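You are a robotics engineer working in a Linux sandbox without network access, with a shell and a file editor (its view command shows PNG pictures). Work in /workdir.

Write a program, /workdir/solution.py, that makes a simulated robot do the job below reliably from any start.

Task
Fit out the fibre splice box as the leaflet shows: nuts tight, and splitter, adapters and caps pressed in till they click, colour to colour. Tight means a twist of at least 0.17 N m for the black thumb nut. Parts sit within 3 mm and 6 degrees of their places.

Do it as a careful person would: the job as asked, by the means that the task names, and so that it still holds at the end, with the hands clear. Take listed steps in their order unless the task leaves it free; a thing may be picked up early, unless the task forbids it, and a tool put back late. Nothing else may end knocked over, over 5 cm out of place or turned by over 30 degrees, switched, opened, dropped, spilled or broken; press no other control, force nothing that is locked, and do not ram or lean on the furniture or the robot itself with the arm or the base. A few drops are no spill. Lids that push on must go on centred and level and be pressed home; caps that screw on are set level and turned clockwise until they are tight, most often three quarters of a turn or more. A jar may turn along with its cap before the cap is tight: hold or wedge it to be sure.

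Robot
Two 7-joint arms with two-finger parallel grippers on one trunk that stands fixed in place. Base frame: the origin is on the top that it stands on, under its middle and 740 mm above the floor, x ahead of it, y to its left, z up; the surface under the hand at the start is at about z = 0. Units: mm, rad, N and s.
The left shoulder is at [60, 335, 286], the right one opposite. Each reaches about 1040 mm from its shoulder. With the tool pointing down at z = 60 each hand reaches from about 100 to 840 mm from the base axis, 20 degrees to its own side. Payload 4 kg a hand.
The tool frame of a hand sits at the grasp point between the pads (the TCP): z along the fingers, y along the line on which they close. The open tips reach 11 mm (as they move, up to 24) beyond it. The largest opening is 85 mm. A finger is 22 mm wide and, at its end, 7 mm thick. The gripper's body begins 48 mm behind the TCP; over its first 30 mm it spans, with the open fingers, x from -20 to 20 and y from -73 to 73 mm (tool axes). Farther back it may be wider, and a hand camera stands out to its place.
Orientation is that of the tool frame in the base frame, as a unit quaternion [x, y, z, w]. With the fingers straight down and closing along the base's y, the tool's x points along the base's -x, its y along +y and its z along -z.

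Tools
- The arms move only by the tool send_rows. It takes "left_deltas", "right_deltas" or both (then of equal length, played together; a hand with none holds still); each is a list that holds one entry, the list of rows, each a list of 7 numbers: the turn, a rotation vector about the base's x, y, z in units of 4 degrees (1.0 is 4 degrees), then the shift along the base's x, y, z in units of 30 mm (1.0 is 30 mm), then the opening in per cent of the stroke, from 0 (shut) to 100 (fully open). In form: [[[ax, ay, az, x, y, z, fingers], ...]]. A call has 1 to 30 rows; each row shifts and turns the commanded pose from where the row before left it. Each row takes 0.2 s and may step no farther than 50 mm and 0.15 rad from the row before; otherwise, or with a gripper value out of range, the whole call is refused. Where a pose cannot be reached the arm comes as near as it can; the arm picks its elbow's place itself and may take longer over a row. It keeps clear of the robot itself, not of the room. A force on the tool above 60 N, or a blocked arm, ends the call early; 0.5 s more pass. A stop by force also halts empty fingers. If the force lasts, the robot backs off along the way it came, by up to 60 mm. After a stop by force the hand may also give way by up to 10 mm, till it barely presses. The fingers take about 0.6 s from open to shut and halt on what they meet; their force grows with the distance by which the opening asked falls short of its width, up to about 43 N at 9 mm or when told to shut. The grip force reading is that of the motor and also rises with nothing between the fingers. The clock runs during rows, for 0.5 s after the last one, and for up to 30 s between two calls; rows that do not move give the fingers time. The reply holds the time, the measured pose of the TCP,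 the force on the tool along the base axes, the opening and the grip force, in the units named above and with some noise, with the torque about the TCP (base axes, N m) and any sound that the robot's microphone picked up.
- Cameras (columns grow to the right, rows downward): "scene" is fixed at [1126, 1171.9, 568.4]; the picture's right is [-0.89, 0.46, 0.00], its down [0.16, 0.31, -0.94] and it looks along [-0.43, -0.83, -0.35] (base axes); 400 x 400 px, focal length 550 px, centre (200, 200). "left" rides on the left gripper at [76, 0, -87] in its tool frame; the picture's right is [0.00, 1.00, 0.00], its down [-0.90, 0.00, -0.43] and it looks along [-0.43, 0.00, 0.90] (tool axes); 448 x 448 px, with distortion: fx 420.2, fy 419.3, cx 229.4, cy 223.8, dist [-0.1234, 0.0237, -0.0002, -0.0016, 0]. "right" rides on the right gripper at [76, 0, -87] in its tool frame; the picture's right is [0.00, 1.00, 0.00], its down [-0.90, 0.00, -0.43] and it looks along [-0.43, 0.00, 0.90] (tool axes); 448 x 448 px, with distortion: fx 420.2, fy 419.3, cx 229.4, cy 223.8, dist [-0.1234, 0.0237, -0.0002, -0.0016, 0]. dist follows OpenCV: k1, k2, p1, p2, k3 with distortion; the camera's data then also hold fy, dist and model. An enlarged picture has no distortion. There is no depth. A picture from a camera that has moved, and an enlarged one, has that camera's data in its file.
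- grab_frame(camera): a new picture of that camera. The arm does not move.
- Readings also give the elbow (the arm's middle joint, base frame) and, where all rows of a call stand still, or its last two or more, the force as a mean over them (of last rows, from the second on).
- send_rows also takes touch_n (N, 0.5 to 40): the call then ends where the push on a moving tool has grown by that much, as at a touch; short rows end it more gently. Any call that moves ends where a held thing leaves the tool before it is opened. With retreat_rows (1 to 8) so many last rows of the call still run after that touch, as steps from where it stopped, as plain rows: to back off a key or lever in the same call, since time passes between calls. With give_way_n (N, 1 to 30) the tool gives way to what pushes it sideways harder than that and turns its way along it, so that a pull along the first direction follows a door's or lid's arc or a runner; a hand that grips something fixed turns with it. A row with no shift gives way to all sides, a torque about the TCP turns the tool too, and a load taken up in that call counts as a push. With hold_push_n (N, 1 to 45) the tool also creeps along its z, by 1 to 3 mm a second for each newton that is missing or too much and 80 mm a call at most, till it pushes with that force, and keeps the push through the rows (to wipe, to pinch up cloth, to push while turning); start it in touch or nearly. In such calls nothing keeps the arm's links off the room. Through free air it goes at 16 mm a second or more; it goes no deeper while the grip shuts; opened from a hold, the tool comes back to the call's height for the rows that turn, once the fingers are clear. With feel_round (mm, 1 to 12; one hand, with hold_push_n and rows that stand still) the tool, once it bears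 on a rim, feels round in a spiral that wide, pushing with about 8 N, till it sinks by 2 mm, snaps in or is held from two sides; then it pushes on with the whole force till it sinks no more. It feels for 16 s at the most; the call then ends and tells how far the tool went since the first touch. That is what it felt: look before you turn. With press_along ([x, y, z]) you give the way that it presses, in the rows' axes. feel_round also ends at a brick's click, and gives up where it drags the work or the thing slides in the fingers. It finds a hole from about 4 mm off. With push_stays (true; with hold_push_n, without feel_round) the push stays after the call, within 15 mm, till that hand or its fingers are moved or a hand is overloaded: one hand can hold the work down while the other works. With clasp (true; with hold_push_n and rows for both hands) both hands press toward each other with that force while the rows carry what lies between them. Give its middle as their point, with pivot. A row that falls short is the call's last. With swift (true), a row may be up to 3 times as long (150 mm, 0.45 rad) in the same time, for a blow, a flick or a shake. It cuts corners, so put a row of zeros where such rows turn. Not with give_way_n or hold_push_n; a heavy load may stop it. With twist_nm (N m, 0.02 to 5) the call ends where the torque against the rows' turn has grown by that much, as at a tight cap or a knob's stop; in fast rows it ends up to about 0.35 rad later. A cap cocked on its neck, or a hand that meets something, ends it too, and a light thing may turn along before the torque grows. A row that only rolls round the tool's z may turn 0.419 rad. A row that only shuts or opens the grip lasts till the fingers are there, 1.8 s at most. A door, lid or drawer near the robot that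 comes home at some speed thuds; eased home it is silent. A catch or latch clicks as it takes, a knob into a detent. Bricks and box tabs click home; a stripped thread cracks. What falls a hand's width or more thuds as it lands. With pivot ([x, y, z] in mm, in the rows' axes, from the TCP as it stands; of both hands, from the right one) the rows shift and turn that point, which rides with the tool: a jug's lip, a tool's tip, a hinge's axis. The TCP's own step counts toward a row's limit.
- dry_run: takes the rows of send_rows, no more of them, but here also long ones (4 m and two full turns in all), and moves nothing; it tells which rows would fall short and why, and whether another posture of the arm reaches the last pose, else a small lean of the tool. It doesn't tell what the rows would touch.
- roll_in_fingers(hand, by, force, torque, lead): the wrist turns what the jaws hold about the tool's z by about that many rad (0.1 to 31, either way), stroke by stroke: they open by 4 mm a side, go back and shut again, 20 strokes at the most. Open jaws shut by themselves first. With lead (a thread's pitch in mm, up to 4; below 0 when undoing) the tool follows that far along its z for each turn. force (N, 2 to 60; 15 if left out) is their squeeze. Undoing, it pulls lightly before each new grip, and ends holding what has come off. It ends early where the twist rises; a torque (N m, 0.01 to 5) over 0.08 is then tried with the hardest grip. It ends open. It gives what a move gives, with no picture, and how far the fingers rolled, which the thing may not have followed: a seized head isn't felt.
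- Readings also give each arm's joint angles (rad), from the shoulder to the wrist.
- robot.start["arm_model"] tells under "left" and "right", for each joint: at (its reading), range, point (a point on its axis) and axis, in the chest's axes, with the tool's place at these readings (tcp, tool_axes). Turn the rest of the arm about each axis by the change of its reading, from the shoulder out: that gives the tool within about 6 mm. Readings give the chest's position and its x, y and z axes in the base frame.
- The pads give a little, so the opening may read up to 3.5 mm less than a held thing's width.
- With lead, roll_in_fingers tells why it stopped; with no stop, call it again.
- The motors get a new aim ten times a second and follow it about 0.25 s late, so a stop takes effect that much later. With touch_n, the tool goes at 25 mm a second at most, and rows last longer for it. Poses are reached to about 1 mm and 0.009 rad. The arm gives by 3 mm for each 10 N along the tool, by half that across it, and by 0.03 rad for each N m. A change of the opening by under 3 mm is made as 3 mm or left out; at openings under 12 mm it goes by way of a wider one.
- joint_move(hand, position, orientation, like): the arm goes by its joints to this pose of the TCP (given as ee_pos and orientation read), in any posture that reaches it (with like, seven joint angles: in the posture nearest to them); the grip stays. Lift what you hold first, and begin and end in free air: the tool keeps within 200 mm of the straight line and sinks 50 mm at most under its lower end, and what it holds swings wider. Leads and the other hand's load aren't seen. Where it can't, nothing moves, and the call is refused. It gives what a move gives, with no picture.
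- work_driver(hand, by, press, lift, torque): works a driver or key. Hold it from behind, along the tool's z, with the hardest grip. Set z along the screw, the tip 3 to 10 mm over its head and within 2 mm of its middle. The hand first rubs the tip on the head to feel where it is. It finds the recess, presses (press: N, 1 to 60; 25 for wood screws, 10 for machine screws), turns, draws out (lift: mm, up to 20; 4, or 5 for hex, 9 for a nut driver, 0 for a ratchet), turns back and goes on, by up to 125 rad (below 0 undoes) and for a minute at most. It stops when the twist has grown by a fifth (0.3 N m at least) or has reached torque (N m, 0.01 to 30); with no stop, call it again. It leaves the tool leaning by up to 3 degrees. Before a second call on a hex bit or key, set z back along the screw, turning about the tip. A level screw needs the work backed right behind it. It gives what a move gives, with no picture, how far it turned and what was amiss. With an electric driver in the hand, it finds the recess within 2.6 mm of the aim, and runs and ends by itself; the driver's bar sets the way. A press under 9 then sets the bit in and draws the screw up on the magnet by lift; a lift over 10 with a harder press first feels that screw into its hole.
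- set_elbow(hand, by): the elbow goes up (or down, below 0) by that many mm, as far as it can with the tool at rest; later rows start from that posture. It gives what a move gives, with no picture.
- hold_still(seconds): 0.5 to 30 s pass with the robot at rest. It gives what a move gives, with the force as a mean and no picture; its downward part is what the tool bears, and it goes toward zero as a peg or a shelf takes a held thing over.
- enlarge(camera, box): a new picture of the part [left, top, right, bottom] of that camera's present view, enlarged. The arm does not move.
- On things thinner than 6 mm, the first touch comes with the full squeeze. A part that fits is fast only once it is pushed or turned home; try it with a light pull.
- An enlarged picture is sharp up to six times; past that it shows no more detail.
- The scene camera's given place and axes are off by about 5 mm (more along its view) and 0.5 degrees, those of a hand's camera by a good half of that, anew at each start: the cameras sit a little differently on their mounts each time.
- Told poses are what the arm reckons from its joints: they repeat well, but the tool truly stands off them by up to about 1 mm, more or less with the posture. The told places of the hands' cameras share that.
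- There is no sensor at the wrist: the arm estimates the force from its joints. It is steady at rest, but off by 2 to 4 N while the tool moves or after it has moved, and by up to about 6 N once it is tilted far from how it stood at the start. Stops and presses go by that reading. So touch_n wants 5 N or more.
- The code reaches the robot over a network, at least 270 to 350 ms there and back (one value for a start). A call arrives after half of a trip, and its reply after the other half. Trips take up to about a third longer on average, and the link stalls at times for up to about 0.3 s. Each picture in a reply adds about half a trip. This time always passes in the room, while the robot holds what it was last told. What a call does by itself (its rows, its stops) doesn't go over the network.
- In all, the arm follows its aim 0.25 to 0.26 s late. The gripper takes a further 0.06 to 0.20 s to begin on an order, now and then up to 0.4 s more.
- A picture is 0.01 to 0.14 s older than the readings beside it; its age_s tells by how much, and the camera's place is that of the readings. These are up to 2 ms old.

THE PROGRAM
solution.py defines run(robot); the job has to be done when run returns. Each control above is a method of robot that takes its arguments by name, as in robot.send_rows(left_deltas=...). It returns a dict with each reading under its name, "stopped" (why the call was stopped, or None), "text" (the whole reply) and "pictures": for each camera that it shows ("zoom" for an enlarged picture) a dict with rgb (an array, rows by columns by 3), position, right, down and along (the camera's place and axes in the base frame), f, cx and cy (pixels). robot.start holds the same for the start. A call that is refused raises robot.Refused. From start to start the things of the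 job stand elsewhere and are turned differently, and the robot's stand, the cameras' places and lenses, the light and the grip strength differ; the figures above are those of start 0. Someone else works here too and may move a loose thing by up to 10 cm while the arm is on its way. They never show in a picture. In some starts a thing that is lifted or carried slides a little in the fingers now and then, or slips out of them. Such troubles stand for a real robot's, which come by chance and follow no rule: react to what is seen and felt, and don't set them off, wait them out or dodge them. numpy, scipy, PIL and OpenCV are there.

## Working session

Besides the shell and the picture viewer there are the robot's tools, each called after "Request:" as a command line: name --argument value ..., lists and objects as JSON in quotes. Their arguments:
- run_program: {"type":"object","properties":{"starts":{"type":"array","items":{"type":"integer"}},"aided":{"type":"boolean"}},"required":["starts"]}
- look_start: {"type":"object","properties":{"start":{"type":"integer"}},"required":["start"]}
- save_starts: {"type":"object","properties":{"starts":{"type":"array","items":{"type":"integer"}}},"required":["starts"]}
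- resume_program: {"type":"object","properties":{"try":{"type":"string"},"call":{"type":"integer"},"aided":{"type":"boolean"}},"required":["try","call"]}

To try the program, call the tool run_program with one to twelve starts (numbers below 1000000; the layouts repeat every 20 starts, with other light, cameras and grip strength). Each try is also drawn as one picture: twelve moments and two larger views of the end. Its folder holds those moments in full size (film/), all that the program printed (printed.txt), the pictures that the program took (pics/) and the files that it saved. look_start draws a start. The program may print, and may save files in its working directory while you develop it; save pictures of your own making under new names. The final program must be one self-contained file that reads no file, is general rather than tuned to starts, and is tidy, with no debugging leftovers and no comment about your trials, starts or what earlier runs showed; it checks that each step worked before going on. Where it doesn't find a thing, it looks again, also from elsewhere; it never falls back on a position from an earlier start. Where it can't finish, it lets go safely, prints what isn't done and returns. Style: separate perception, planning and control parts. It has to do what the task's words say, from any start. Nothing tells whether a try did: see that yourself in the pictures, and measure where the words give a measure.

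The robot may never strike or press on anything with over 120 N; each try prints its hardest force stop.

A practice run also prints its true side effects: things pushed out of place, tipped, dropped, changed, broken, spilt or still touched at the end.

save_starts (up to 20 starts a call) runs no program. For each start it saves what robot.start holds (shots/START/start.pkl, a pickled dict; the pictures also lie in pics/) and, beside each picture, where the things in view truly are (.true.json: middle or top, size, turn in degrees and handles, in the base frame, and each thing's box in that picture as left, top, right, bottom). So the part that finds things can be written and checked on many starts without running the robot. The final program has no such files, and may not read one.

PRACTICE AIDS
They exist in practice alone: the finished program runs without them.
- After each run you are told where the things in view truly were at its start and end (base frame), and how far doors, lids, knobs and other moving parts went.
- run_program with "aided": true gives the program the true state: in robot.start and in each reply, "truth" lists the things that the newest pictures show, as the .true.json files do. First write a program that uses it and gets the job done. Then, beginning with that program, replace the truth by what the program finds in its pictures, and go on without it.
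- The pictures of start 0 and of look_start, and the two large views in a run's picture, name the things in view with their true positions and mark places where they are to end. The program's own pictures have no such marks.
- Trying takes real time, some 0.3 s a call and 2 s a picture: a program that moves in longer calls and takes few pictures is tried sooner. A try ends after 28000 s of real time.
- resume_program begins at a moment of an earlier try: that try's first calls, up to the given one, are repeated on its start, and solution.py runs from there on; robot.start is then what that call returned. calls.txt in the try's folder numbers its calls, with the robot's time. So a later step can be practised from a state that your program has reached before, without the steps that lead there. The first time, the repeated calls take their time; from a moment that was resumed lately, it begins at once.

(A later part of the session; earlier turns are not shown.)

```bash
cd /workdir && cat src/00_head.py src/10_shapes.py
```

```text
"""Fits out the fibre splice box as its leaflet shows, with two arms and their hand cameras.

The file has five parts: geometry, shapes, perception, planning and control. `run` is at its end.
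Lengths are in mm, and poses are 4 x 4 matrices in the base frame unless a name says otherwise.
"""
import heapq
import itertools
import math
from dataclasses import dataclass, field, replace
from functools import cached_property, lru_cache, partial

import cv2
import numpy as np
from scipy.optimize import least_squares
from scipy.spatial import ConvexHull, cKDTree
from scipy.spatial.transform import Rotation

HANDS = ("left", "right")


# ======================================================================================
# Geometry
# ======================================================================================

def frame(rotation=None, origin=(0, 0, 0)):
    pose = np.eye(4)
    if rotation is not None:
        pose[:3, :3] = rotation
    pose[:3, 3] = origin
    return pose


def shift(x, y, z):
    return frame(origin=(x, y, z))


def turn(axis, degrees):
    return frame(Rotation.from_euler(axis, degrees, degrees=True).as_matrix())


def twist(vector):
    """The pose for a shift (first three numbers) and a rotation vector (last three)."""
    return frame(cv2.Rodrigues(np.array(vector[3:], float))[0], vector[:3])


def untwist(pose):
    return np.r_[pose[:3, 3], Rotation.from_matrix(pose[:3, :3]).as_rotvec()]


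def inverse(pose):
    return frame(pose[:3, :3].T, -pose[:3, :3].T @ pose[:3, 3])


def apply(pose, points):
    return np.asarray(points, float) @ pose[:3, :3].T + pose[:3, 3]


def unit(vectors):
    return vectors / np.maximum(np.linalg.norm(vectors, axis=-1, keepdims=True), 1e-9)


def heading(vector):
    return math.degrees(math.atan2(vector[1], vector[0]))


def angle_between(a, b):
    return math.degrees(math.acos(np.clip(np.dot(unit(np.asarray(a, float)), unit(np.asarray(b, float))), -1, 1)))


def distance(a, b):
    return float(np.linalg.norm(a[:3, 3] - b[:3, 3]))


def raised(pose, height):
    return shift(0, 0, height) @ pose


def at_height(pose, height):
    return raised(pose, height - pose[2, 3])


def fingers_down(x, y, z, yaw):
    """The tool pose with the fingers straight down and the camera looking towards `yaw`."""
    return shift(x, y, z) @ turn("z", yaw) @ turn("y", 180)



# ======================================================================================
# Shapes: the box, its parts, the fixtures on the table and the gripper
# ======================================================================================

@dataclass(eq=False)
class Solid:
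    """A convex piece of a shape."""
    colour: str
    corners: np.ndarray

    @cached_property
    def planes(self):
        return np.unique(ConvexHull(self.corners).equations.round(4), axis=0)

    @cached_property
    def bounds(self):
        return self.corners.min(axis=0), self.corners.max(axis=0)

    def depth(self, points):
        """About how far the points lie outside the piece; below zero they lie inside."""
        return (points @ self.planes[:, :3].T + self.planes[:, 3]).max(axis=1)

    def hides(self, eye, points):
        """Which of the points the piece covers when they are seen from `eye`."""
        normals, offsets = self.planes[:, :3], self.planes[:, 3] + 0.15
        slope = (points - eye) @ normals.T
        slope[np.abs(slope) < 1e-9] = 1e-9
        crossing = -(normals @ eye + offsets) / slope
        enter = np.where(slope < 0, crossing, 0).max(axis=1)
        leave = np.where(slope > 0, crossing, 1).min(axis=1)
        return enter < leave


@dataclass(eq=False)
class Mark:
    """A line on a face. `contrast` is 1 where its inner side is the brighter, -1 where the darker, else 0."""
    points: np.ndarray
    tangents: np.ndarray
    contrast: int = 0


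@dataclass(eq=False)
class Shape:
    name: str
    solids: list
    marks: list = field(default_factory=list)
    traced: bool = True     # whether the outlines of the solids show as edges in a picture
    rests: tuple = ()       # the turns in which it can lie on the table, the usual one first
    round: bool = False     # whether it looks the same however it is turned about its z
    face: tuple = None      # the colour and the points of what tells its top from its underside

    @property
    def kind(self):
        return self.name.split()[-1]

    @cached_property
    def corners(self):
        return np.vstack([solid.corners for solid in self.solids])

    @cached_property
    def radius(self):
        return float(np.linalg.norm(self.corners, axis=1).max())

    @cached_property
    def skin(self):
        """Points that cover the surface."""
        step, found = np.clip(self.radius / 30, 3, 8), [self.corners]
        for solid in self.solids:
            axes = [np.linspace(a + 0.1, b - 0.1, int((b - a) / step) + 2) for a, b in zip(*solid.bounds)]
            grid = np.stack(np.meshgrid(*axes), axis=-1).reshape(-1, 3)
            depth = solid.depth(grid)
            found.append(grid[(depth < 0) & (depth > -0.7 * step)])
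        return np.vstack(found)


@dataclass(eq=False)
class Thing:
    """A shape at a pose."""
    shape: Shape
    pose: np.ndarray

    def at(self, pose):
        return Thing(self.shape, pose)


def circle(radius, x, y, z, contrast=0, count=32):
    angle = np.arange(count) * 2 * math.pi / count
    cos, sin = np.cos(angle), np.sin(angle)
    return Mark(np.c_[x + radius * cos, y + radius * sin, np.full(count, z)], np.c_[-sin, cos, 0 * cos], contrast)


def rectangle(half_x, half_y, x, y, z, contrast=0, step=5):
    corners = np.array([(x + a * half_x, y + b * half_y, z) for a, b in ((-1, -1), (1, -1), (1, 1), (-1, 1))])
    points, tangents = [], []
    for start, end in zip(corners, np.roll(corners, -1, axis=0)):
        count = max(3, int(np.linalg.norm(end - start) / step))
        points.append(np.linspace(start, end, count + 2)[1:-1])
        tangents.append(np.tile(unit(end - start), (count, 1)))
    return Mark(np.vstack(points), np.vstack(tangents), contrast)


def cuboid(half_x, half_y, half_z):
    """The long and the short edges of a block about the origin."""
    faces = [rectangle(half_x, half_y, 0, 0, z, step=2) for z in (-half_z, half_z)]
    heights = np.linspace(-half_z, half_z, 9)[1:-1]
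    posts = np.array(list(itertools.product(span(half_x), span(half_y), heights)))
    return [*faces, Mark(posts, np.tile((0.0, 0.0, 1.0), (len(posts), 1)))]


def cylinder(colour, radius, low, high, bevel=0.5, at=(0, 0)):
    rims = ((radius - bevel, low), (radius, low + bevel), (radius, high - bevel), (radius - bevel, high))
    return Solid(colour, np.vstack([circle(r, *at, z).points for r, z in rims]))


def block(colour, xs, ys, zs, bevel=0.0):
    corners = np.array(list(itertools.product(xs, ys, zs)), float)
    if not bevel:
        return Solid(colour, corners)
    inward = np.sign(corners.mean(axis=0) - corners) * bevel
    return Solid(colour, np.vstack([corners + inward * (1 - axis) for axis in np.eye(3)]))


def patch(half_x, half_y, z):
    return np.array([(x, y, z) for x in range(-half_x, half_x + 1) for y in range(-half_y, half_y + 1)])


def span(half, middle=0.0):
    return middle - half, middle + half


UPRIGHT, UPSIDE_DOWN, ON_SIDE, ON_END = np.eye(4), turn("y", 180), turn("x", 90), turn("y", 90)

# Places in the box, whose origin is the middle of its underside and whose x runs along its length.
PORTS = {"blue": (-72, -64), "green": (-24, -64), "red": (24, -64), "yellow": (72, -64)}
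FLOOR = 6
PANEL_TOP = 26
STUDS = ((-64, 52), (64, 52))
STUD_TOP = 69
STACK = (0, 52)
PEG = (-60, -12)
CRADLE = (40, -12)
NOTCHES = ((-128, -20), (128, -20))
HOLES = [circle(4.8, x, 0, 2, count=20) for x, _ in STUDS]


def box_shape():
    solids = [block("grey", span(130), span(95), (0, FLOOR)), block("white", span(94), (-84, -44), (4, PANEL_TOP)),
              block("white", span(34.2, CRADLE[0]), span(11.2, CRADLE[1]), (4, 11)), cylinder("metal", 5, 4, 24, 1.5, PEG)]
    marks = [rectangle(130, 95, 0, 0, 18.8, -1, 8), rectangle(94, 20, 0, -64, PANEL_TOP, 1, 8),
             rectangle(34.15, 11.11, *CRADLE, 11, 1), rectangle(30.28, 7.27, *CRADLE, 11, -1), circle(3.54, *PEG, 24, 1, 12)]
    for side, stud, notch in zip((-1, 1), STUDS, NOTCHES):
        solids += [block("grey", span(130), span(2, 93 * side), (0, 20), 1.2),
                   block("grey", span(2, notch[0]), (-95, notch[1] - 8), (0, 20), 1.2),
                   block("grey", span(2, notch[0]), (notch[1] + 8, 95), (0, 20), 1.2),
                   block("metal", span(9, stud[0]), span(24, stud[1]), (4, 20)), cylinder("metal", 4, 20, STUD_TOP, 1, stud)]
        marks += [circle(3.03, *stud, STUD_TOP, 1, 12), rectangle(8.64, 23.62, *stud, 20, 1, 7)]
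    for port in PORTS.values():
        marks += [circle(16.42, *port, PANEL_TOP), circle(8.43, *port, PANEL_TOP, -1, 16)]
    return Shape("box", solids, marks, traced=False)


def cassette_shape(colour):
    solids = [block(colour, span(75), span(28), (-6, 2))]
    solids += [block(colour, span(75), span(2, y), (-6, 6), 0.5) for y in (-26, 26)]
    loops = [circle(radius, x, 0, 2, contrast) for x in span(37.25) for radius, contrast in ((18.1, 1), (16.8, -1))]
    return Shape(f"{colour} cassette", solids, HOLES + loops, rests=(UPRIGHT, UPSIDE_DOWN, ON_SIDE), face=("splices", patch(14, 17, 4)))


def adapter_shape(colour):
    solids = [cylinder(colour, 12.28, -6, 6, 1), cylinder("metal", 8, -18, -5, 1.5), cylinder("metal", 7, 5, 17, 1)]
    return Shape(f"{colour} adapter", solids, rests=(ON_SIDE, UPRIGHT, UPSIDE_DOWN), round=True)


def cap_shape(colour):
    return Shape(f"{colour} cap", [cylinder(colour, 10.5, -8.5, 8.5, 0.7)], rests=(UPRIGHT, ON_SIDE), round=True)


BOX = box_shape()
CASSETTES = {colour: cassette_shape(colour) for colour in ("blue", "orange", "green")}
ADAPTERS = {colour: adapter_shape(colour) for colour in PORTS}
CAPS = {colour: cap_shape(colour) for colour in PORTS}
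COVER = Shape("cover", [block("white", span(75), span(28), (-2, 2)), block("white", span(25), span(6), (2, 16), 1)], HOLES, rests=(UPRIGHT,))
NUT = Shape("thumb nut", [cylinder("black", 12, -7, 7, 0.6)], [circle(11.4, 0, 0, 7)], rests=(UPRIGHT, ON_SIDE), round=True)
DRUM = Shape("drum", [cylinder("black", 22, 10, 13, 0.3), cylinder("black", 22, -13, -10, 0.3), cylinder("winding", 20, -10, 10)],
             [circle(5.4, 0, 0, 13, count=20)], rests=(UPRIGHT, ON_SIDE), round=True)
SPLITTER = Shape("splitter", [block("metal", span(30), span(7), span(10), 0.7), block("orange", span(17), span(5.2), (9.8, 10.1))],
                 cuboid(29.8, 6.8, 9.8), traced=False, rests=(ON_SIDE, UPRIGHT, UPSIDE_DOWN), face=("orange", patch(15, 4, 10.1)))
GROMMET = Shape("grommet", [block("black", span(2.5, x), span(12), span(13), 1.2) for x in (-5, 5)]
                + [block("black", span(4), span(7.4), (-13, 11), 1)], rests=(UPRIGHT, ON_END, ON_SIDE))
RACK = Shape("rack", [block("white", span(110), span(17), (0, 4))]
             + [cylinder("white", 13, 4, 16, at=(x, 0)) for x in (-90, -30, 30, 90)]
             + [block("metal", span(7.5, x), span(7.5), (0, 6)) for x in (-117.5, 117.5)])
BOARD = Shape("leaflet", [Solid("white", np.array([(x, y, z) for x, z in ((0, 0), (-152, 275), (-200, 0)) for y in span(210)]))])


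def finger_reach(gap):
    """How far the finger tips reach beyond the TCP at this opening."""
    return 11 + math.sqrt(56.8 ** 2 - (gap / 2 - 5.4) ** 2) - 43.2


@lru_cache(maxsize=None)
def gripper_shape(gap):
    """The hand in the tool frame at a whole number of mm of opening, with its camera and wrist."""
    tip, half = finger_reach(gap), gap / 2
    solids = [block("black", span(20), span(max(60, half + 31)), (-78, -47)), cylinder("black", 39, -130, -78),
              cylinder("grey", 50, -330, -130), block("black", (-57, -30), span(25), (-124, -74)),
              block("black", (61, 102), span(15), (-122, -76)), block("black", (30, 82), span(47), (-166, -122))]
    for side in (-1, 1):
        for width, thickness, low, high in ((11, 8, tip - 8, tip), (11, 14, tip - 38, tip - 7), (20, 31, -50, tip - 37)):
            solids.append(block("black", span(width), (side * half, side * (half + thickness)), (low, high)))
    return Shape("gripper", solids)
```

```bash
cd /workdir && sed -n 1,260p src/20_perception.py
```

```text
# ======================================================================================
# Perception
# ======================================================================================

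LABELS = ("table", "white", "grey", "black", "blue", "green", "red", "yellow", "orange", "hidden")
TABLE, WHITE, GREY, BLACK, HIDDEN = (LABELS.index(name) for name in ("table", "white", "grey", "black", "hidden"))

# Hues as the logarithms of red over green and blue over green, counted from those of the table.
HUES = {"table": (0, 0), "grey": (-0.02, 0.15), "blue": (-0.45, 0.8), "green": (-0.85, -0.35), "red": (0.95, 0.1),
        "yellow": (0, -0.85), "orange": (0.42, -0.38)}

# How well each label of a pixel agrees with the colour of a solid.
AGREEMENT = {"white": {"white": 1, "grey": 0.6}, "black": {"black": 1, "grey": 0.5}, "grey": {"grey": 1, "black": 1},
             "metal": {"white": 1, "grey": 1, "black": 0.5, "table": 0.3}, "winding": {"yellow": 1, "orange": 1, "black": 0.8},
             "splices": {"white": 1, "grey": 1, "black": 1, "table": 1},
             "orange": {"orange": 1, "red": 0.7}, "blue": {"blue": 1}, "green": {"green": 1}, "red": {"red": 1}, "yellow": {"yellow": 1}}


def label_weights(colour):
    return np.array([AGREEMENT[colour].get(label, 0) for label in LABELS])


@dataclass(eq=False)
class Camera:
    """What is learnt about a hand's camera while working: its mount, and how the table looks to it."""
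    correction: np.ndarray = field(default_factory=lambda: np.eye(4))
    table_hue: tuple = (0, 0)


class View:
    """An undistorted picture, with the camera's pose and the gripper that shows in it."""

    def __init__(self, picture, camera, gripper):
        axes = np.array([picture["right"], picture["down"], picture["along"]]).T
        self.told = frame(Rotation.from_matrix(axes).as_matrix(), picture["position"])
        self.focal, self.centre = picture["f"], np.array([picture["cx"], picture["cy"]]) - 0.5
        self.rgb = picture["rgb"].astype(np.float32)
        self.size = np.array(self.rgb.shape[1::-1])
        self.camera, self.gripper = camera, gripper

    @property
    def pose(self):
        return self.told @ self.camera.correction

    def project(self, points):
        local = apply(inverse(self.pose), points)
        return local[..., :2] / np.maximum(local[..., 2:], 1) * self.focal + self.centre

    def cast(self, pixels, height):
        """The points at this height that show at the pixels."""
        pose = self.pose
        rays = (pixels - self.centre) / self.focal @ pose[:3, :2].T + pose[:3, 2]
        return pose[:3, 3] + rays * (height - pose[2, 3]) / np.minimum(rays[..., 2:], -0.05)

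    def scale(self, point):
        """Pixels for each mm at a point."""
        return self.focal / max(apply(inverse(self.pose), point)[2], 1)

    def within(self, pixels, margin=0):
        return np.all((pixels >= margin) & (pixels <= self.size - 1 - margin), axis=-1)

    def paint(self, canvas, corners, value, origin=(0, 0), zoom=1):
        """Fills the outline of a convex piece on a canvas that starts at the pixel `origin`."""
        pixels = np.clip((self.project(corners) - origin) * zoom, -2e4, 2e4)
        cv2.fillConvexPoly(canvas, cv2.convexHull((pixels * 16).round().astype(np.int32)), value, shift=4)

    def cover(self, things):
        """The pixels that these things take up."""
        canvas, pose = np.zeros(self.rgb.shape[:2], np.uint8), self.pose
        for thing in things:
            for solid in thing.shape.solids:
                corners = apply(thing.pose, solid.corners)
                if ((corners - pose[:3, 3]) @ pose[:3, 2]).min() > 20:
                    self.paint(canvas, corners, 1)
        return canvas

    def sample(self, image, points, outside=0):
        pixels = self.project(points)
        column, row = np.moveaxis(np.clip(pixels.round(), 0, self.size - 1).astype(int), -1, 0)
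        return np.where(self.within(pixels), image[row, column], outside)

    @cached_property
    def tones(self):
        """Brightness and hue of each pixel."""
        red, green, blue = np.moveaxis(np.log(cv2.GaussianBlur(self.rgb, (0, 0), 0.8) + 12), -1, 0)
        return (red + green + blue) / 3, np.dstack([red - green, blue - green])

    @property
    def labels(self):
        return self._labels(tuple(self.camera.table_hue))

    @lru_cache(maxsize=32)
    def _labels(self, table_hue):
        brightness, hue = self.tones
        gaps = [np.linalg.norm(hue - np.add(table_hue, offset).astype(np.float32), axis=2) for offset in HUES.values()]
        labels = np.array([LABELS.index(name) for name in HUES], np.uint8)[np.argmin(gaps, axis=0)]
        bare = brightness[gaps[0] < 0.05]
        brightness = brightness - (np.median(bare) if bare.size > 2000 else np.percentile(brightness, 90))
        plain = (labels == GREY) | (labels == TABLE)
        labels[(labels == GREY) & (brightness > -0.05)] = WHITE
        labels[plain & (brightness < -0.65)] = BLACK
        labels[self.cover([self.gripper]) > 0] = HIDDEN
        return labels


# ---- Fitting a shape to the edges in pictures ----

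def outline(view, thing, others=()):
    """The points, tangents and contrasts of the thing's edges that the view shows."""
    parts = [(apply(thing.pose, mark.points), mark.tangents @ thing.pose[:3, :3].T, np.full(len(mark.points), mark.contrast))
             for mark in thing.shape.marks]
    for solid in thing.shape.solids if thing.shape.traced else ():
        corners = apply(thing.pose, solid.corners)
        pixels = view.project(corners)
        ring = cv2.convexHull(pixels.astype(np.float32), returnPoints=False)[:, 0]
        lengths = np.linalg.norm(pixels[np.roll(ring, -1)] - pixels[ring], axis=1)
        reached = np.r_[0, np.cumsum(lengths)]
        stops = np.linspace(0, reached[-1], int(np.clip(reached[-1] / 5, 12, 120)), endpoint=False)
        side = np.searchsorted(reached, stops, side="right") - 1
        starts, steps = corners[ring[side]], corners[np.roll(ring, -1)[side]] - corners[ring[side]]
        parts.append((starts + steps * ((stops - reached[side]) / lengths[side])[:, None], unit(steps), np.zeros(len(stops))))
    points, tangents, contrasts = (np.concatenate(column) for column in zip(*parts))
    shown, eye = view.within(view.project(points), 4), view.pose[:3, 3]
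    for cover in (thing, view.gripper, *others):
        local = inverse(cover.pose)
        for solid in cover.shape.solids:
            if solid.depth(apply(local, [eye]))[0] > 0:
                shown[shown] = ~solid.hides(apply(local, eye), apply(local, points[shown]))
    return points[shown], tangents[shown], contrasts[shown]


def match_edges(view, thing, others, reach):
    """Looks across the thing's outline for edges, up to `reach` mm away.

    Gives the outline's points, the pixels that each gains for each mm that it moves, and the
    distance in pixels to its edge, which is NaN where there is none."""
    points, tangents, contrasts = outline(view, thing, others)
    if len(points) < 3:
        return np.zeros((0, 3)), np.zeros((0, 3)), np.zeros(0)
    pixels = view.project(points)
    along = unit(view.project(points + 0.1 * tangents) - pixels)
    across = along[:, ::-1] * (1, -1)
    gains = np.stack([((view.project(points + 0.1 * axis) - pixels) * across).sum(axis=1) / 0.1 for axis in np.eye(3)], axis=1)
    reach = max(2, round(reach * view.scale(points.mean(axis=0))))
    steps = np.arange(-reach - 1.5, reach + 1.6, 0.5)
    profile = 0
    for aside in (-1.5, 0, 1.5):
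        grid = ((pixels + aside * along)[:, None] + steps[:, None] * across[:, None]).astype(np.float32)
        profile += cv2.remap(view.rgb, grid, None, cv2.INTER_CUBIC, borderMode=cv2.BORDER_REPLICATE) / 3
    change, steps = profile[:, 4:] - profile[:, :-4], steps[2:-2]
    strength = np.linalg.norm(change, axis=2) * (change.sum(axis=2) * contrasts[:, None] >= 0)
    peaks = (strength[:, 1:-1] >= strength[:, 2:]) & (strength[:, 1:-1] > strength[:, :-2])
    merit = np.sqrt(strength[:, 1:-1]) * peaks * np.exp(-0.5 * (steps[1:-1] / reach) ** 2)
    best, rows = merit.argmax(axis=1) + 1, np.arange(len(points))
    before, peak, after = (strength[rows, best + k] for k in (-1, 0, 1))
    offsets = steps[best] + np.clip(0.25 * (before - after) / np.minimum(before - 2 * peak + after, -1e-6), -0.5, 0.5)
    return points, gains, np.where((peak > 12) & peaks.any(axis=1), offsets, np.nan)


def slack(shifts, turns):
    """How far a pose may be off along and about three axes, from mm and degrees."""
    return np.r_[shifts, np.radians(turns)]


ON_TABLE = slack((10, 10, 0.3), (0.15, 0.15, 20))
LOOSE = slack((10, 10, 10), (20, 20, 20))


def fit(views, thing, allowed, axes=np.eye(3), others=(), reaches=(3, 2, 1.2, 0.7, 0.4)):
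    """Moves the thing on to the edges in the views, as `allowed` along and about the given axes.

    Gives the moved thing and the share of its outline that has an edge under it."""
    pivot, state = frame(axes, thing.pose[:3, 3]), np.zeros(6)
    local, support = inverse(pivot) @ thing.pose, 0.0
    for reach in reaches:
        matches = [match_edges(view, thing, others, reach) for view in views]
        points, gains, offsets = (np.concatenate(column) for column in zip(*matches))
        found = ~np.isnan(offsets)
        if found.sum() < 8:
            return thing, 0.0
        gains, offsets = gains[found] @ axes, offsets[found]
        levers = np.c_[gains, np.cross((points[found] - thing.pose[:3, 3]) @ axes, gains)]
        scale = np.median(np.linalg.norm(gains, axis=1))
        spread, trust = max(0.4, 0.35 * reach * scale), min(1, 40 / len(offsets))
        step = np.zeros(6)
        for _ in range(6):
            weights = trust / (spread ** 2 + (offsets - levers @ step) ** 2) ** 2 * spread ** 2
            step = np.linalg.solve((levers.T * weights) @ levers + np.diag(allowed ** -2),
                                   (levers.T * weights) @ offsets - state / allowed ** 2)
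        state += step
        thing = thing.at(pivot @ twist(state) @ local)
        support = np.sum(np.abs(offsets - levers @ step) < max(0.8, 0.25 * scale)) / len(found)
    return thing, float(support)


def sweep(view, thing, extents, step, axes=np.eye(3), others=(), keep=1):
    """Tries the thing over a grid of moves along and about the axes, and gives those with most edges under them."""
    points, tangents, contrasts = outline(view, thing, others)
    if len(points) < 8:
        return [thing]
    pivot = frame(axes, thing.pose[:3, 3])
    steps = np.r_[[step] * 3, [step / thing.shape.radius] * 3]
    moves = np.array(list(itertools.product(*[np.arange(-round(a / b), round(a / b) + 1) * b for a, b in zip(extents, steps)])))
    poses = np.array([pivot @ twist(move) @ inverse(pivot) for move in moves])
    some = np.s_[::max(1, len(points) // 200)]
    pixels, ahead = (view.project(np.einsum("kij,nj->kni", poses[:, :3, :3], p[some]) + poses[:, None, :3, 3])
                     for p in (points, points + 0.1 * tangents))
    blur = max(1.0, 0.3 * step * view.scale(points.mean(axis=0)))
    image, across = cv2.GaussianBlur(view.rgb, (0, 0), blur), 1.5 * blur * unit(ahead - pixels)[..., ::-1] * (1, -1)
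    outer, inner = (cv2.remap(image, (pixels + side * across).astype(np.float32), None, cv2.INTER_LINEAR,
                              borderMode=cv2.BORDER_REPLICATE) for side in (1, -1))
    strength = np.linalg.norm(outer - inner, axis=2) * ((outer - inner).sum(axis=2) * contrasts[some] >= 0)
    merit, found = np.sqrt(strength).mean(axis=1), []
    for _ in range(keep):
        best = merit.argmax()
        found.append(thing.at(poses[best] @ thing.pose))
        merit[np.abs((moves - moves[best]) / steps).max(axis=1) < 1.5] = 0
    return found


# ---- Finding the box, and learning the cameras from it ----

def blobs(mask, least):
    """The middle, area and number of each patch in a mask, and the picture of these numbers."""
    count, numbers, stats, middles = cv2.connectedComponentsWithStats(mask.astype(np.uint8))
    return [(middles[k], stats[k, cv2.CC_STAT_AREA], k) for k in range(1, count) if stats[k, cv2.CC_STAT_AREA] >= least], numbers


def find_box(views, contents=()):
    """Finds the box by the coloured rings of its panel, or gives None. `contents` are in the box's frame."""
    best, best_support = None, 0.45
    for view in views:
        rings = []
        for colour, port in PORTS.items():
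            for middle, area, _ in blobs(view.labels == LABELS.index(colour), 60)[0]:
                point = view.cast(middle, PANEL_TOP)
                if 350 < area / view.scale(point) ** 2 < 1600:
                    rings.append((np.array(port), point[:2]))
        tried = []
        for (port_a, ring_a), (port_b, ring_b) in itertools.combinations(rings, 2):
            apart = np.linalg.norm(port_b - port_a)
            if apart == 0 or abs(np.linalg.norm(ring_b - ring_a) - apart) > 3 + 0.06 * apart:
                continue
            yaw = heading(ring_b - ring_a) - heading(port_b - port_a)
            pose = shift(*(ring_a + ring_b) / 2, 0) @ turn("z", yaw) @ shift(*-(port_a + port_b) / 2, 0)
            if any(distance(pose, other) < 4 for other in tried):
                continue
            tried.append(pose)
            others = [item.at(pose @ item.pose) for item in contents]
            box = sweep(view, Thing(BOX, pose), slack((8, 8, 0), (0, 0, 4)), 2, others=others)[0]
            box, support = fit([view], box, slack((10, 10, 5), (0.4, 0.4, 5)), others=others)
            if support > best_support:
                best, best_support = box, support
    return best and best.at(levelled(best.pose))


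def levelled(pose):
    return shift(*pose[:2, 3], 0) @ turn("z", heading(pose[:3, 0]))
```

```bash
cd /workdir && sed -n 260,503p src/20_perception.py
```

```text
def table_hue(views):
    """The commonest hue in front of the robot, which is that of the table."""
    points = np.array([(x, y, 0) for x in range(300, 700, 10) for y in range(-400, 400, 10)])
    hues = np.concatenate([np.stack([view.sample(view.tones[1][..., k], points, np.nan) for k in (0, 1)], axis=1) for view in views])
    hues = hues[~np.isnan(hues[:, 0])]
    commonest = hues[cKDTree(hues).query_ball_point(hues, 0.04, return_length=True).argmax()]
    return tuple(np.median(hues[np.linalg.norm(hues - commonest, axis=1) < 0.1], axis=0))


def learn_mount(camera, views, box):
    """Sets the camera's mount from several views of the box; gives the box, or None."""
    seen = [fit([view], sweep(view, box, slack((18, 18, 8), (0, 0, 0)), 2)[0], slack((10, 10, 10), (1, 1, 2))) for view in views]
    seen = [(view, inverse(thing.pose) @ view.pose) for view, (thing, support) in zip(views, seen) if support > 0.5]
    if len(seen) < 2:
        return None
    wrist = shift(0, 40, 100)

    def box_pose(values):
        return box.pose @ twist([values[6], values[7], 0, 0, 0, values[8]])

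    def errors(values):
        gaps = [untwist(inverse(view.told @ twist(values[:6]) @ wrist) @ box_pose(values) @ in_box @ wrist) for view, in_box in seen]
        return np.r_[np.ravel(gaps / slack([0.5] * 3, [0.12] * 3)), values[:6] / slack([4] * 3, [0.3] * 3)]

    values = least_squares(errors, np.zeros(9), x_scale="jac").x
    camera.correction = twist(values[:6])
    return box.at(box_pose(values))


# ---- Finding the fixtures on a map of the table ----

class TableMap:
    """The labels of many views, laid out on the table's plane."""
    STEP = 3
    XS, YS = np.arange(-150, 950, STEP), np.arange(-700, 700, STEP)

    def __init__(self, views):
        points = np.stack([*np.meshgrid(self.XS, self.YS), np.zeros((len(self.YS), len(self.XS)))], axis=-1)
        labels = np.array([view.sample(view.labels, points, HIDDEN) for view in views])
        seen = np.maximum((labels != HIDDEN).sum(axis=0), 1)
        self.bare = (labels == TABLE).sum(axis=0) / seen >= 0.3
        self.top = cv2.morphologyEx(cv2.morphologyEx(self.bare.astype(np.uint8), cv2.MORPH_OPEN, np.ones((3, 3))),
                                    cv2.MORPH_CLOSE, np.ones((31, 31)))
        self.plain = np.isin(labels, (WHITE, GREY)).sum(axis=0) / seen * ~self.bare

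    def cells(self, points):
        column = np.clip((points[..., 0] - self.XS[0]) / self.STEP, 0, len(self.XS) - 1).round().astype(int)
        row = np.clip((points[..., 1] - self.YS[0]) / self.STEP, 0, len(self.YS) - 1).round().astype(int)
        return row, column

    def surrounds(self, thing):
        """Whether there is enough bare table around the thing for it to be lying on the table."""
        around = circle(thing.shape.radius + 6, *thing.pose[:3, 3]).points
        return self.bare[self.cells(around)].mean() > 0.25

    def without(self, thing, image):
        image = image.astype(np.float32)
        row, column = self.cells(apply(thing.pose, thing.shape.corners))
        cv2.fillConvexPoly(image, cv2.convexHull(np.c_[column, row].astype(np.int32)), 0)
        return image

    def search(self, patches, yaws):
        """The pose at which the patches (image, xs, ys) are best filled, and the least filled one's share."""
        best = (-1, None)
        half = int(max(math.hypot(max(np.abs(xs)), max(np.abs(ys))) for _, xs, ys in patches) / self.STEP) + 1
        grid = np.stack([*np.meshgrid(*[np.arange(-half, half + 1) * self.STEP] * 2), np.zeros((2 * half + 1,) * 2)], axis=-1)
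        for yaw in yaws:
            x, y, _ = np.moveaxis(apply(turn("z", -yaw), grid), -1, 0)
            score = 1
            for image, xs, ys in patches:
                kernel = ((x >= xs[0]) & (x <= xs[1]) & (y >= ys[0]) & (y <= ys[1])).astype(np.float32)
                score = score * (0.1 + cv2.filter2D(image, -1, kernel / kernel.sum(), borderType=cv2.BORDER_CONSTANT))
            row, column = np.unravel_index(score.argmax(), score.shape)
            if score[row, column] > best[0]:
                best = (score[row, column], shift(self.XS[column], self.YS[row], 0) @ turn("z", yaw))
        return best[1], best[0] ** (1 / len(patches)) - 0.1


def find_board(table, box):
    """The leaflet's board: a long plain patch with bare table in front of it and at its ends."""
    plain, bare = table.without(box, table.plain), table.bare.astype(np.float32)
    patches = [(plain, (-25, 0), (-210, -100)), (plain, (-25, 0), (-100, 100)), (plain, (-25, 0), (100, 210)),
               (bare, (0, 12), (-210, 0)), (bare, (0, 12), (0, 210)), (bare, (-10, 10), (212, 232)), (bare, (-10, 10), (-232, -212))]
    pose, share = table.search(patches, np.arange(-90, 90, 3))
    pose, share = table.search(patches, heading(pose[:3, 0]) + np.arange(-2, 2.1, 0.5))
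    return Thing(BOARD, pose) if share > 0.45 else None


def find_rack(table, views, box, board):
    plain, bare = table.without(box, table.plain), table.bare.astype(np.float32)
    plain = table.without(board, plain) if board else plain
    patches = [(plain, xs, span(16)) for xs in ((-122, -75), (-75, 75), (75, 122))]
    patches += [(bare, span(110), (19, 28)), (bare, span(110), (-28, -19))]
    pose, share = table.search(patches, np.arange(0, 180, 3))
    return fit(views, Thing(RACK, pose), ON_TABLE, reaches=(5, 3, 2, 1))[0] if share > 0.5 else None


# ---- Finding the loose parts ----

def likeness(view, thing, patch=None, hidden=None):
    """How well the picture's colours agree with the thing, from 0 to 1.

    Pixels of the mask `patch` that the thing leaves uncovered count against it."""
    pixels = view.project(apply(thing.pose, thing.shape.corners))
    side = 1.5 * np.ptp(pixels, axis=0).max()
    low, zoom = (pixels.min(axis=0) + pixels.max(axis=0) - side) / 2, 96 / side
    columns, rows = (low[:, None] + np.arange(96) / zoom).round().astype(int)
    window = np.ix_(np.clip(rows, 0, view.size[1] - 1), np.clip(columns, 0, view.size[0] - 1))
    labels = view.labels[window]
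    shown = (labels != HIDDEN) & (window[0] == rows[:, None]) & (window[1] == columns)
    if hidden is not None:
        shown &= hidden[window] == 0
    canvas, eye = np.zeros(labels.shape, np.uint8), apply(inverse(thing.pose), view.pose[:3, 3])
    solids = sorted(thing.shape.solids, key=lambda solid: -solid.depth(eye[None])[0])
    for number, solid in enumerate(solids, 1):
        corners = apply(thing.pose, solid.corners)
        if solid.colour == "metal":     # its flanks mirror whatever is around them
            view.paint(canvas, corners, 255, low, zoom)
            corners = corners[corners[:, 2] >= corners[:, 2].max() - 0.15 * np.ptp(corners[:, 2])]
        view.paint(canvas, corners, number, low, zoom)
    shown &= canvas != 255
    canvas[canvas == 255] = 0
    weights = np.array([np.zeros(len(LABELS))] + [label_weights(solid.colour) for solid in solids])
    counted = (canvas > 0) if patch is None else (canvas > 0) | patch[window]
    return float(weights[canvas, labels][shown].sum() / max((counted & shown).sum(), 0.75 * (canvas > 0).sum(), 1))


def resting(shape, rest, floor=0.0):
    """The shape's pose when it lies that way over the origin."""
    return raised(rest, floor - apply(rest, shape.corners)[:, 2].min())


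def plausibility(thing):
    """One for a part that lies as it usually does, and less for any other."""
    return 1 if thing.shape.rests[0][2, :3] @ thing.pose[2, :3] > 0.7 else 0.88


def key_mask(view, shape):
    """The pixels whose colour gives the shape away."""
    colour = shape.solids[0].colour
    names = {"metal": ("white", "grey", "orange"), "white": ("white", "grey")}.get(colour, (colour,))
    return np.isin(view.labels, [LABELS.index(name) for name in names])


def find_parts(view, shape, known, floor=0.0):
    """Whatever might be this shape in the view, away from the known things, each with its merit."""
    hidden = cv2.dilate(view.cover(known), np.ones((3, 3)))
    patches, numbers = blobs(key_mask(view, shape) & (hidden == 0), 25)
    sides = np.sort(np.ptp(shape.corners if shape.solids[0].colour == "black" else shape.solids[0].corners, axis=0))
    found = []
    for _, _, number in patches:
        patch = numbers == number
        hull = cv2.convexHull(cv2.findNonZero(patch.astype(np.uint8)))[:, 0]
        area = cv2.contourArea(hull) / view.scale(view.cast(hull.mean(axis=0), floor + 10)) ** 2
        if not 0.4 * sides[0] * sides[1] < area < 2 * sides[1] * sides[2]:
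            continue
        for rest in shape.rests:
            lying = resting(shape, rest, floor)
            yaws = (0,) if shape.round and abs(rest[2, 2]) > 0.9 else range(0, 360, 6 if shape.radius > 50 else 15)
            moments = cv2.moments(view.cast(hull, floor + 1.2 * (lying[2, 3] - floor))[:, :2].astype(np.float32))
            x, y = moments["m10"] / moments["m00"], moments["m01"] / moments["m00"]
            guesses = [Thing(shape, shift(x, y, 0) @ turn("z", yaw) @ lying) for yaw in yaws]
            guess = max(guesses, key=lambda thing: likeness(view, thing, patch, hidden))
            if likeness(view, guess, patch, hidden) < 0.35:
                continue
            reach = min(8, 0.25 * shape.radius)
            guess = sweep(view, guess, slack((reach, reach, 0), (0, 0, 0 if len(yaws) == 1 else 5)), reach / 4, others=known)[0]
            thing, support = fit([view], guess, ON_TABLE, others=known, reaches=(2, 1.2, 0.7, 0.4))
            found.append((likeness(view, thing, patch, hidden) * (0.6 + 0.4 * support) * plausibility(thing), thing))
    return found


def take_stock(views, table, wanted, known):
    """Finds the wanted shapes lying on the table; a shape that is wanted twice is listed twice."""
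    sightings = [(merit, thing, view) for view in views for shape in dict.fromkeys(wanted)
                 for merit, thing in find_parts(view, shape, known) if table.surrounds(thing)]
    sightings.sort(key=lambda sighting: sighting[0])
    hidden = {view: view.cover([*known, view.gripper]) for view in views}
    rated = []
    for merit, thing, _ in sightings:
        agreeing = {view: other_merit for other_merit, other, view in sightings
                    if other.shape is thing.shape and distance(other.pose, thing.pose) < 10 and abs(other.pose[2, 3] - thing.pose[2, 3]) < 0.7}
        corners = apply(thing.pose, thing.shape.corners)
        clear = [view for view in views if not view.sample(hidden[view], corners, 1).any()] or list(agreeing)
        rated.append((sum(agreeing.get(view, 0) for view in clear) / (len(clear) + 0.2) + 0.05 * merit, thing, list(agreeing)))
    stock, wanted = [], list(wanted)
    for merit, thing, seen_in in sorted(rated, key=lambda entry: -entry[0]):
        if merit > 0.3 and thing.shape in wanted and all(distance(thing.pose, other.pose) > 15 for other in stock):
            stock.append(fit(seen_in, thing, ON_TABLE, others=known, reaches=(3, 2, 1.5))[0])
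            wanted.remove(thing.shape)
    return stock


def face_up(views, thing, others=()):
    """The thing itself, or the thing turned over if the views show its face on the other side."""
    def evidence(option):
        (colour, points), total = option.shape.face, 0
        for view in views:
            facing = unit(view.pose[:3, 3] - option.pose[:3, 3]) @ option.pose[:3, 2]
            labels = view.sample(np.where(view.cover(others), HIDDEN, view.labels), apply(option.pose, points), HIDDEN)
            if facing > 0.08 and (labels != HIDDEN).sum() > 20:
                total += facing * (label_weights(colour)[labels[labels != HIDDEN]].mean() - 0.2)
        return total

    return max((thing, thing.at(thing.pose @ UPSIDE_DOWN)), key=evidence) if thing.shape.face else thing


def recognise(views, place, shapes, known):
    """The part that close views show near a place, which is one of the shapes, or None."""
    best, best_merit = None, 0.45
    for shape in shapes:
        sightings = [pair for view in views for pair in find_parts(view, shape, known)
                     if np.linalg.norm(pair[1].pose[:2, 3] - place[:2]) < 12 + 0.4 * shape.radius]
        guesses = [face_up(views, thing) for _, thing in sorted(sightings, key=lambda pair: -pair[0])[:4]]
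        if shape.kind == "adapter":     # it looks much the same end for end
            guesses += [thing.at(shift(*thing.pose[:3, 3]) @ turn("z", 180) @ frame(thing.pose[:3, :3])) for thing in guesses]
        for guess in guesses:
            thing, support = fit(views, guess, slack((10, 10, 0.7), (0.3, 0.3, 20)), others=known, reaches=(2, 1.2, 0.7, 0.4, 0.25))
            merit = np.mean([likeness(view, thing, key_mask(view, shape) & (view.cover(known) == 0)) for view in views])
            merit *= (0.5 + 0.5 * support) * plausibility(thing)
            if merit > best_merit:
                best, best_merit = thing, merit
    return best and face_up(views, best)


def fit_held(view, thing, tool):
    """The held part as the hand's own camera shows it, or None. One view cannot tell its depth along the fingers."""
    axes = tool[:3, :3]
    guess = sweep(view, thing, slack((3, 2.5, 0), (0, 0, 1.5)), 0.5, axes)[0]
    found, support = fit([view], guess, slack((1.5, 1, 0.4), (0.4, 2, 1)), axes, reaches=(1, 0.7, 0.4, 0.25))
    return face_up([view], found) if support > 0.35 else None


def has_slid(before, after, tolerance):
    """Whether a part has moved by more than so many mm, or tipped by twice as many degrees."""
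    tilt = angle_between(before.pose[:3, 2], after.pose[:3, 2])
    return distance(before.pose, after.pose) > tolerance or min(tilt, 180 - tilt) > 2 * tolerance


def is_on_seat(view, seated, others):
    thing, support = fit([view], seated, slack((0.7, 0.7, 1), (0.5, 0.5, 1)), others=others, reaches=(2, 1.2, 0.7, 0.4))
    return support > 0.4 and likeness(view, thing) > 0.62 and distance(thing.pose, seated.pose) < 2.5
```

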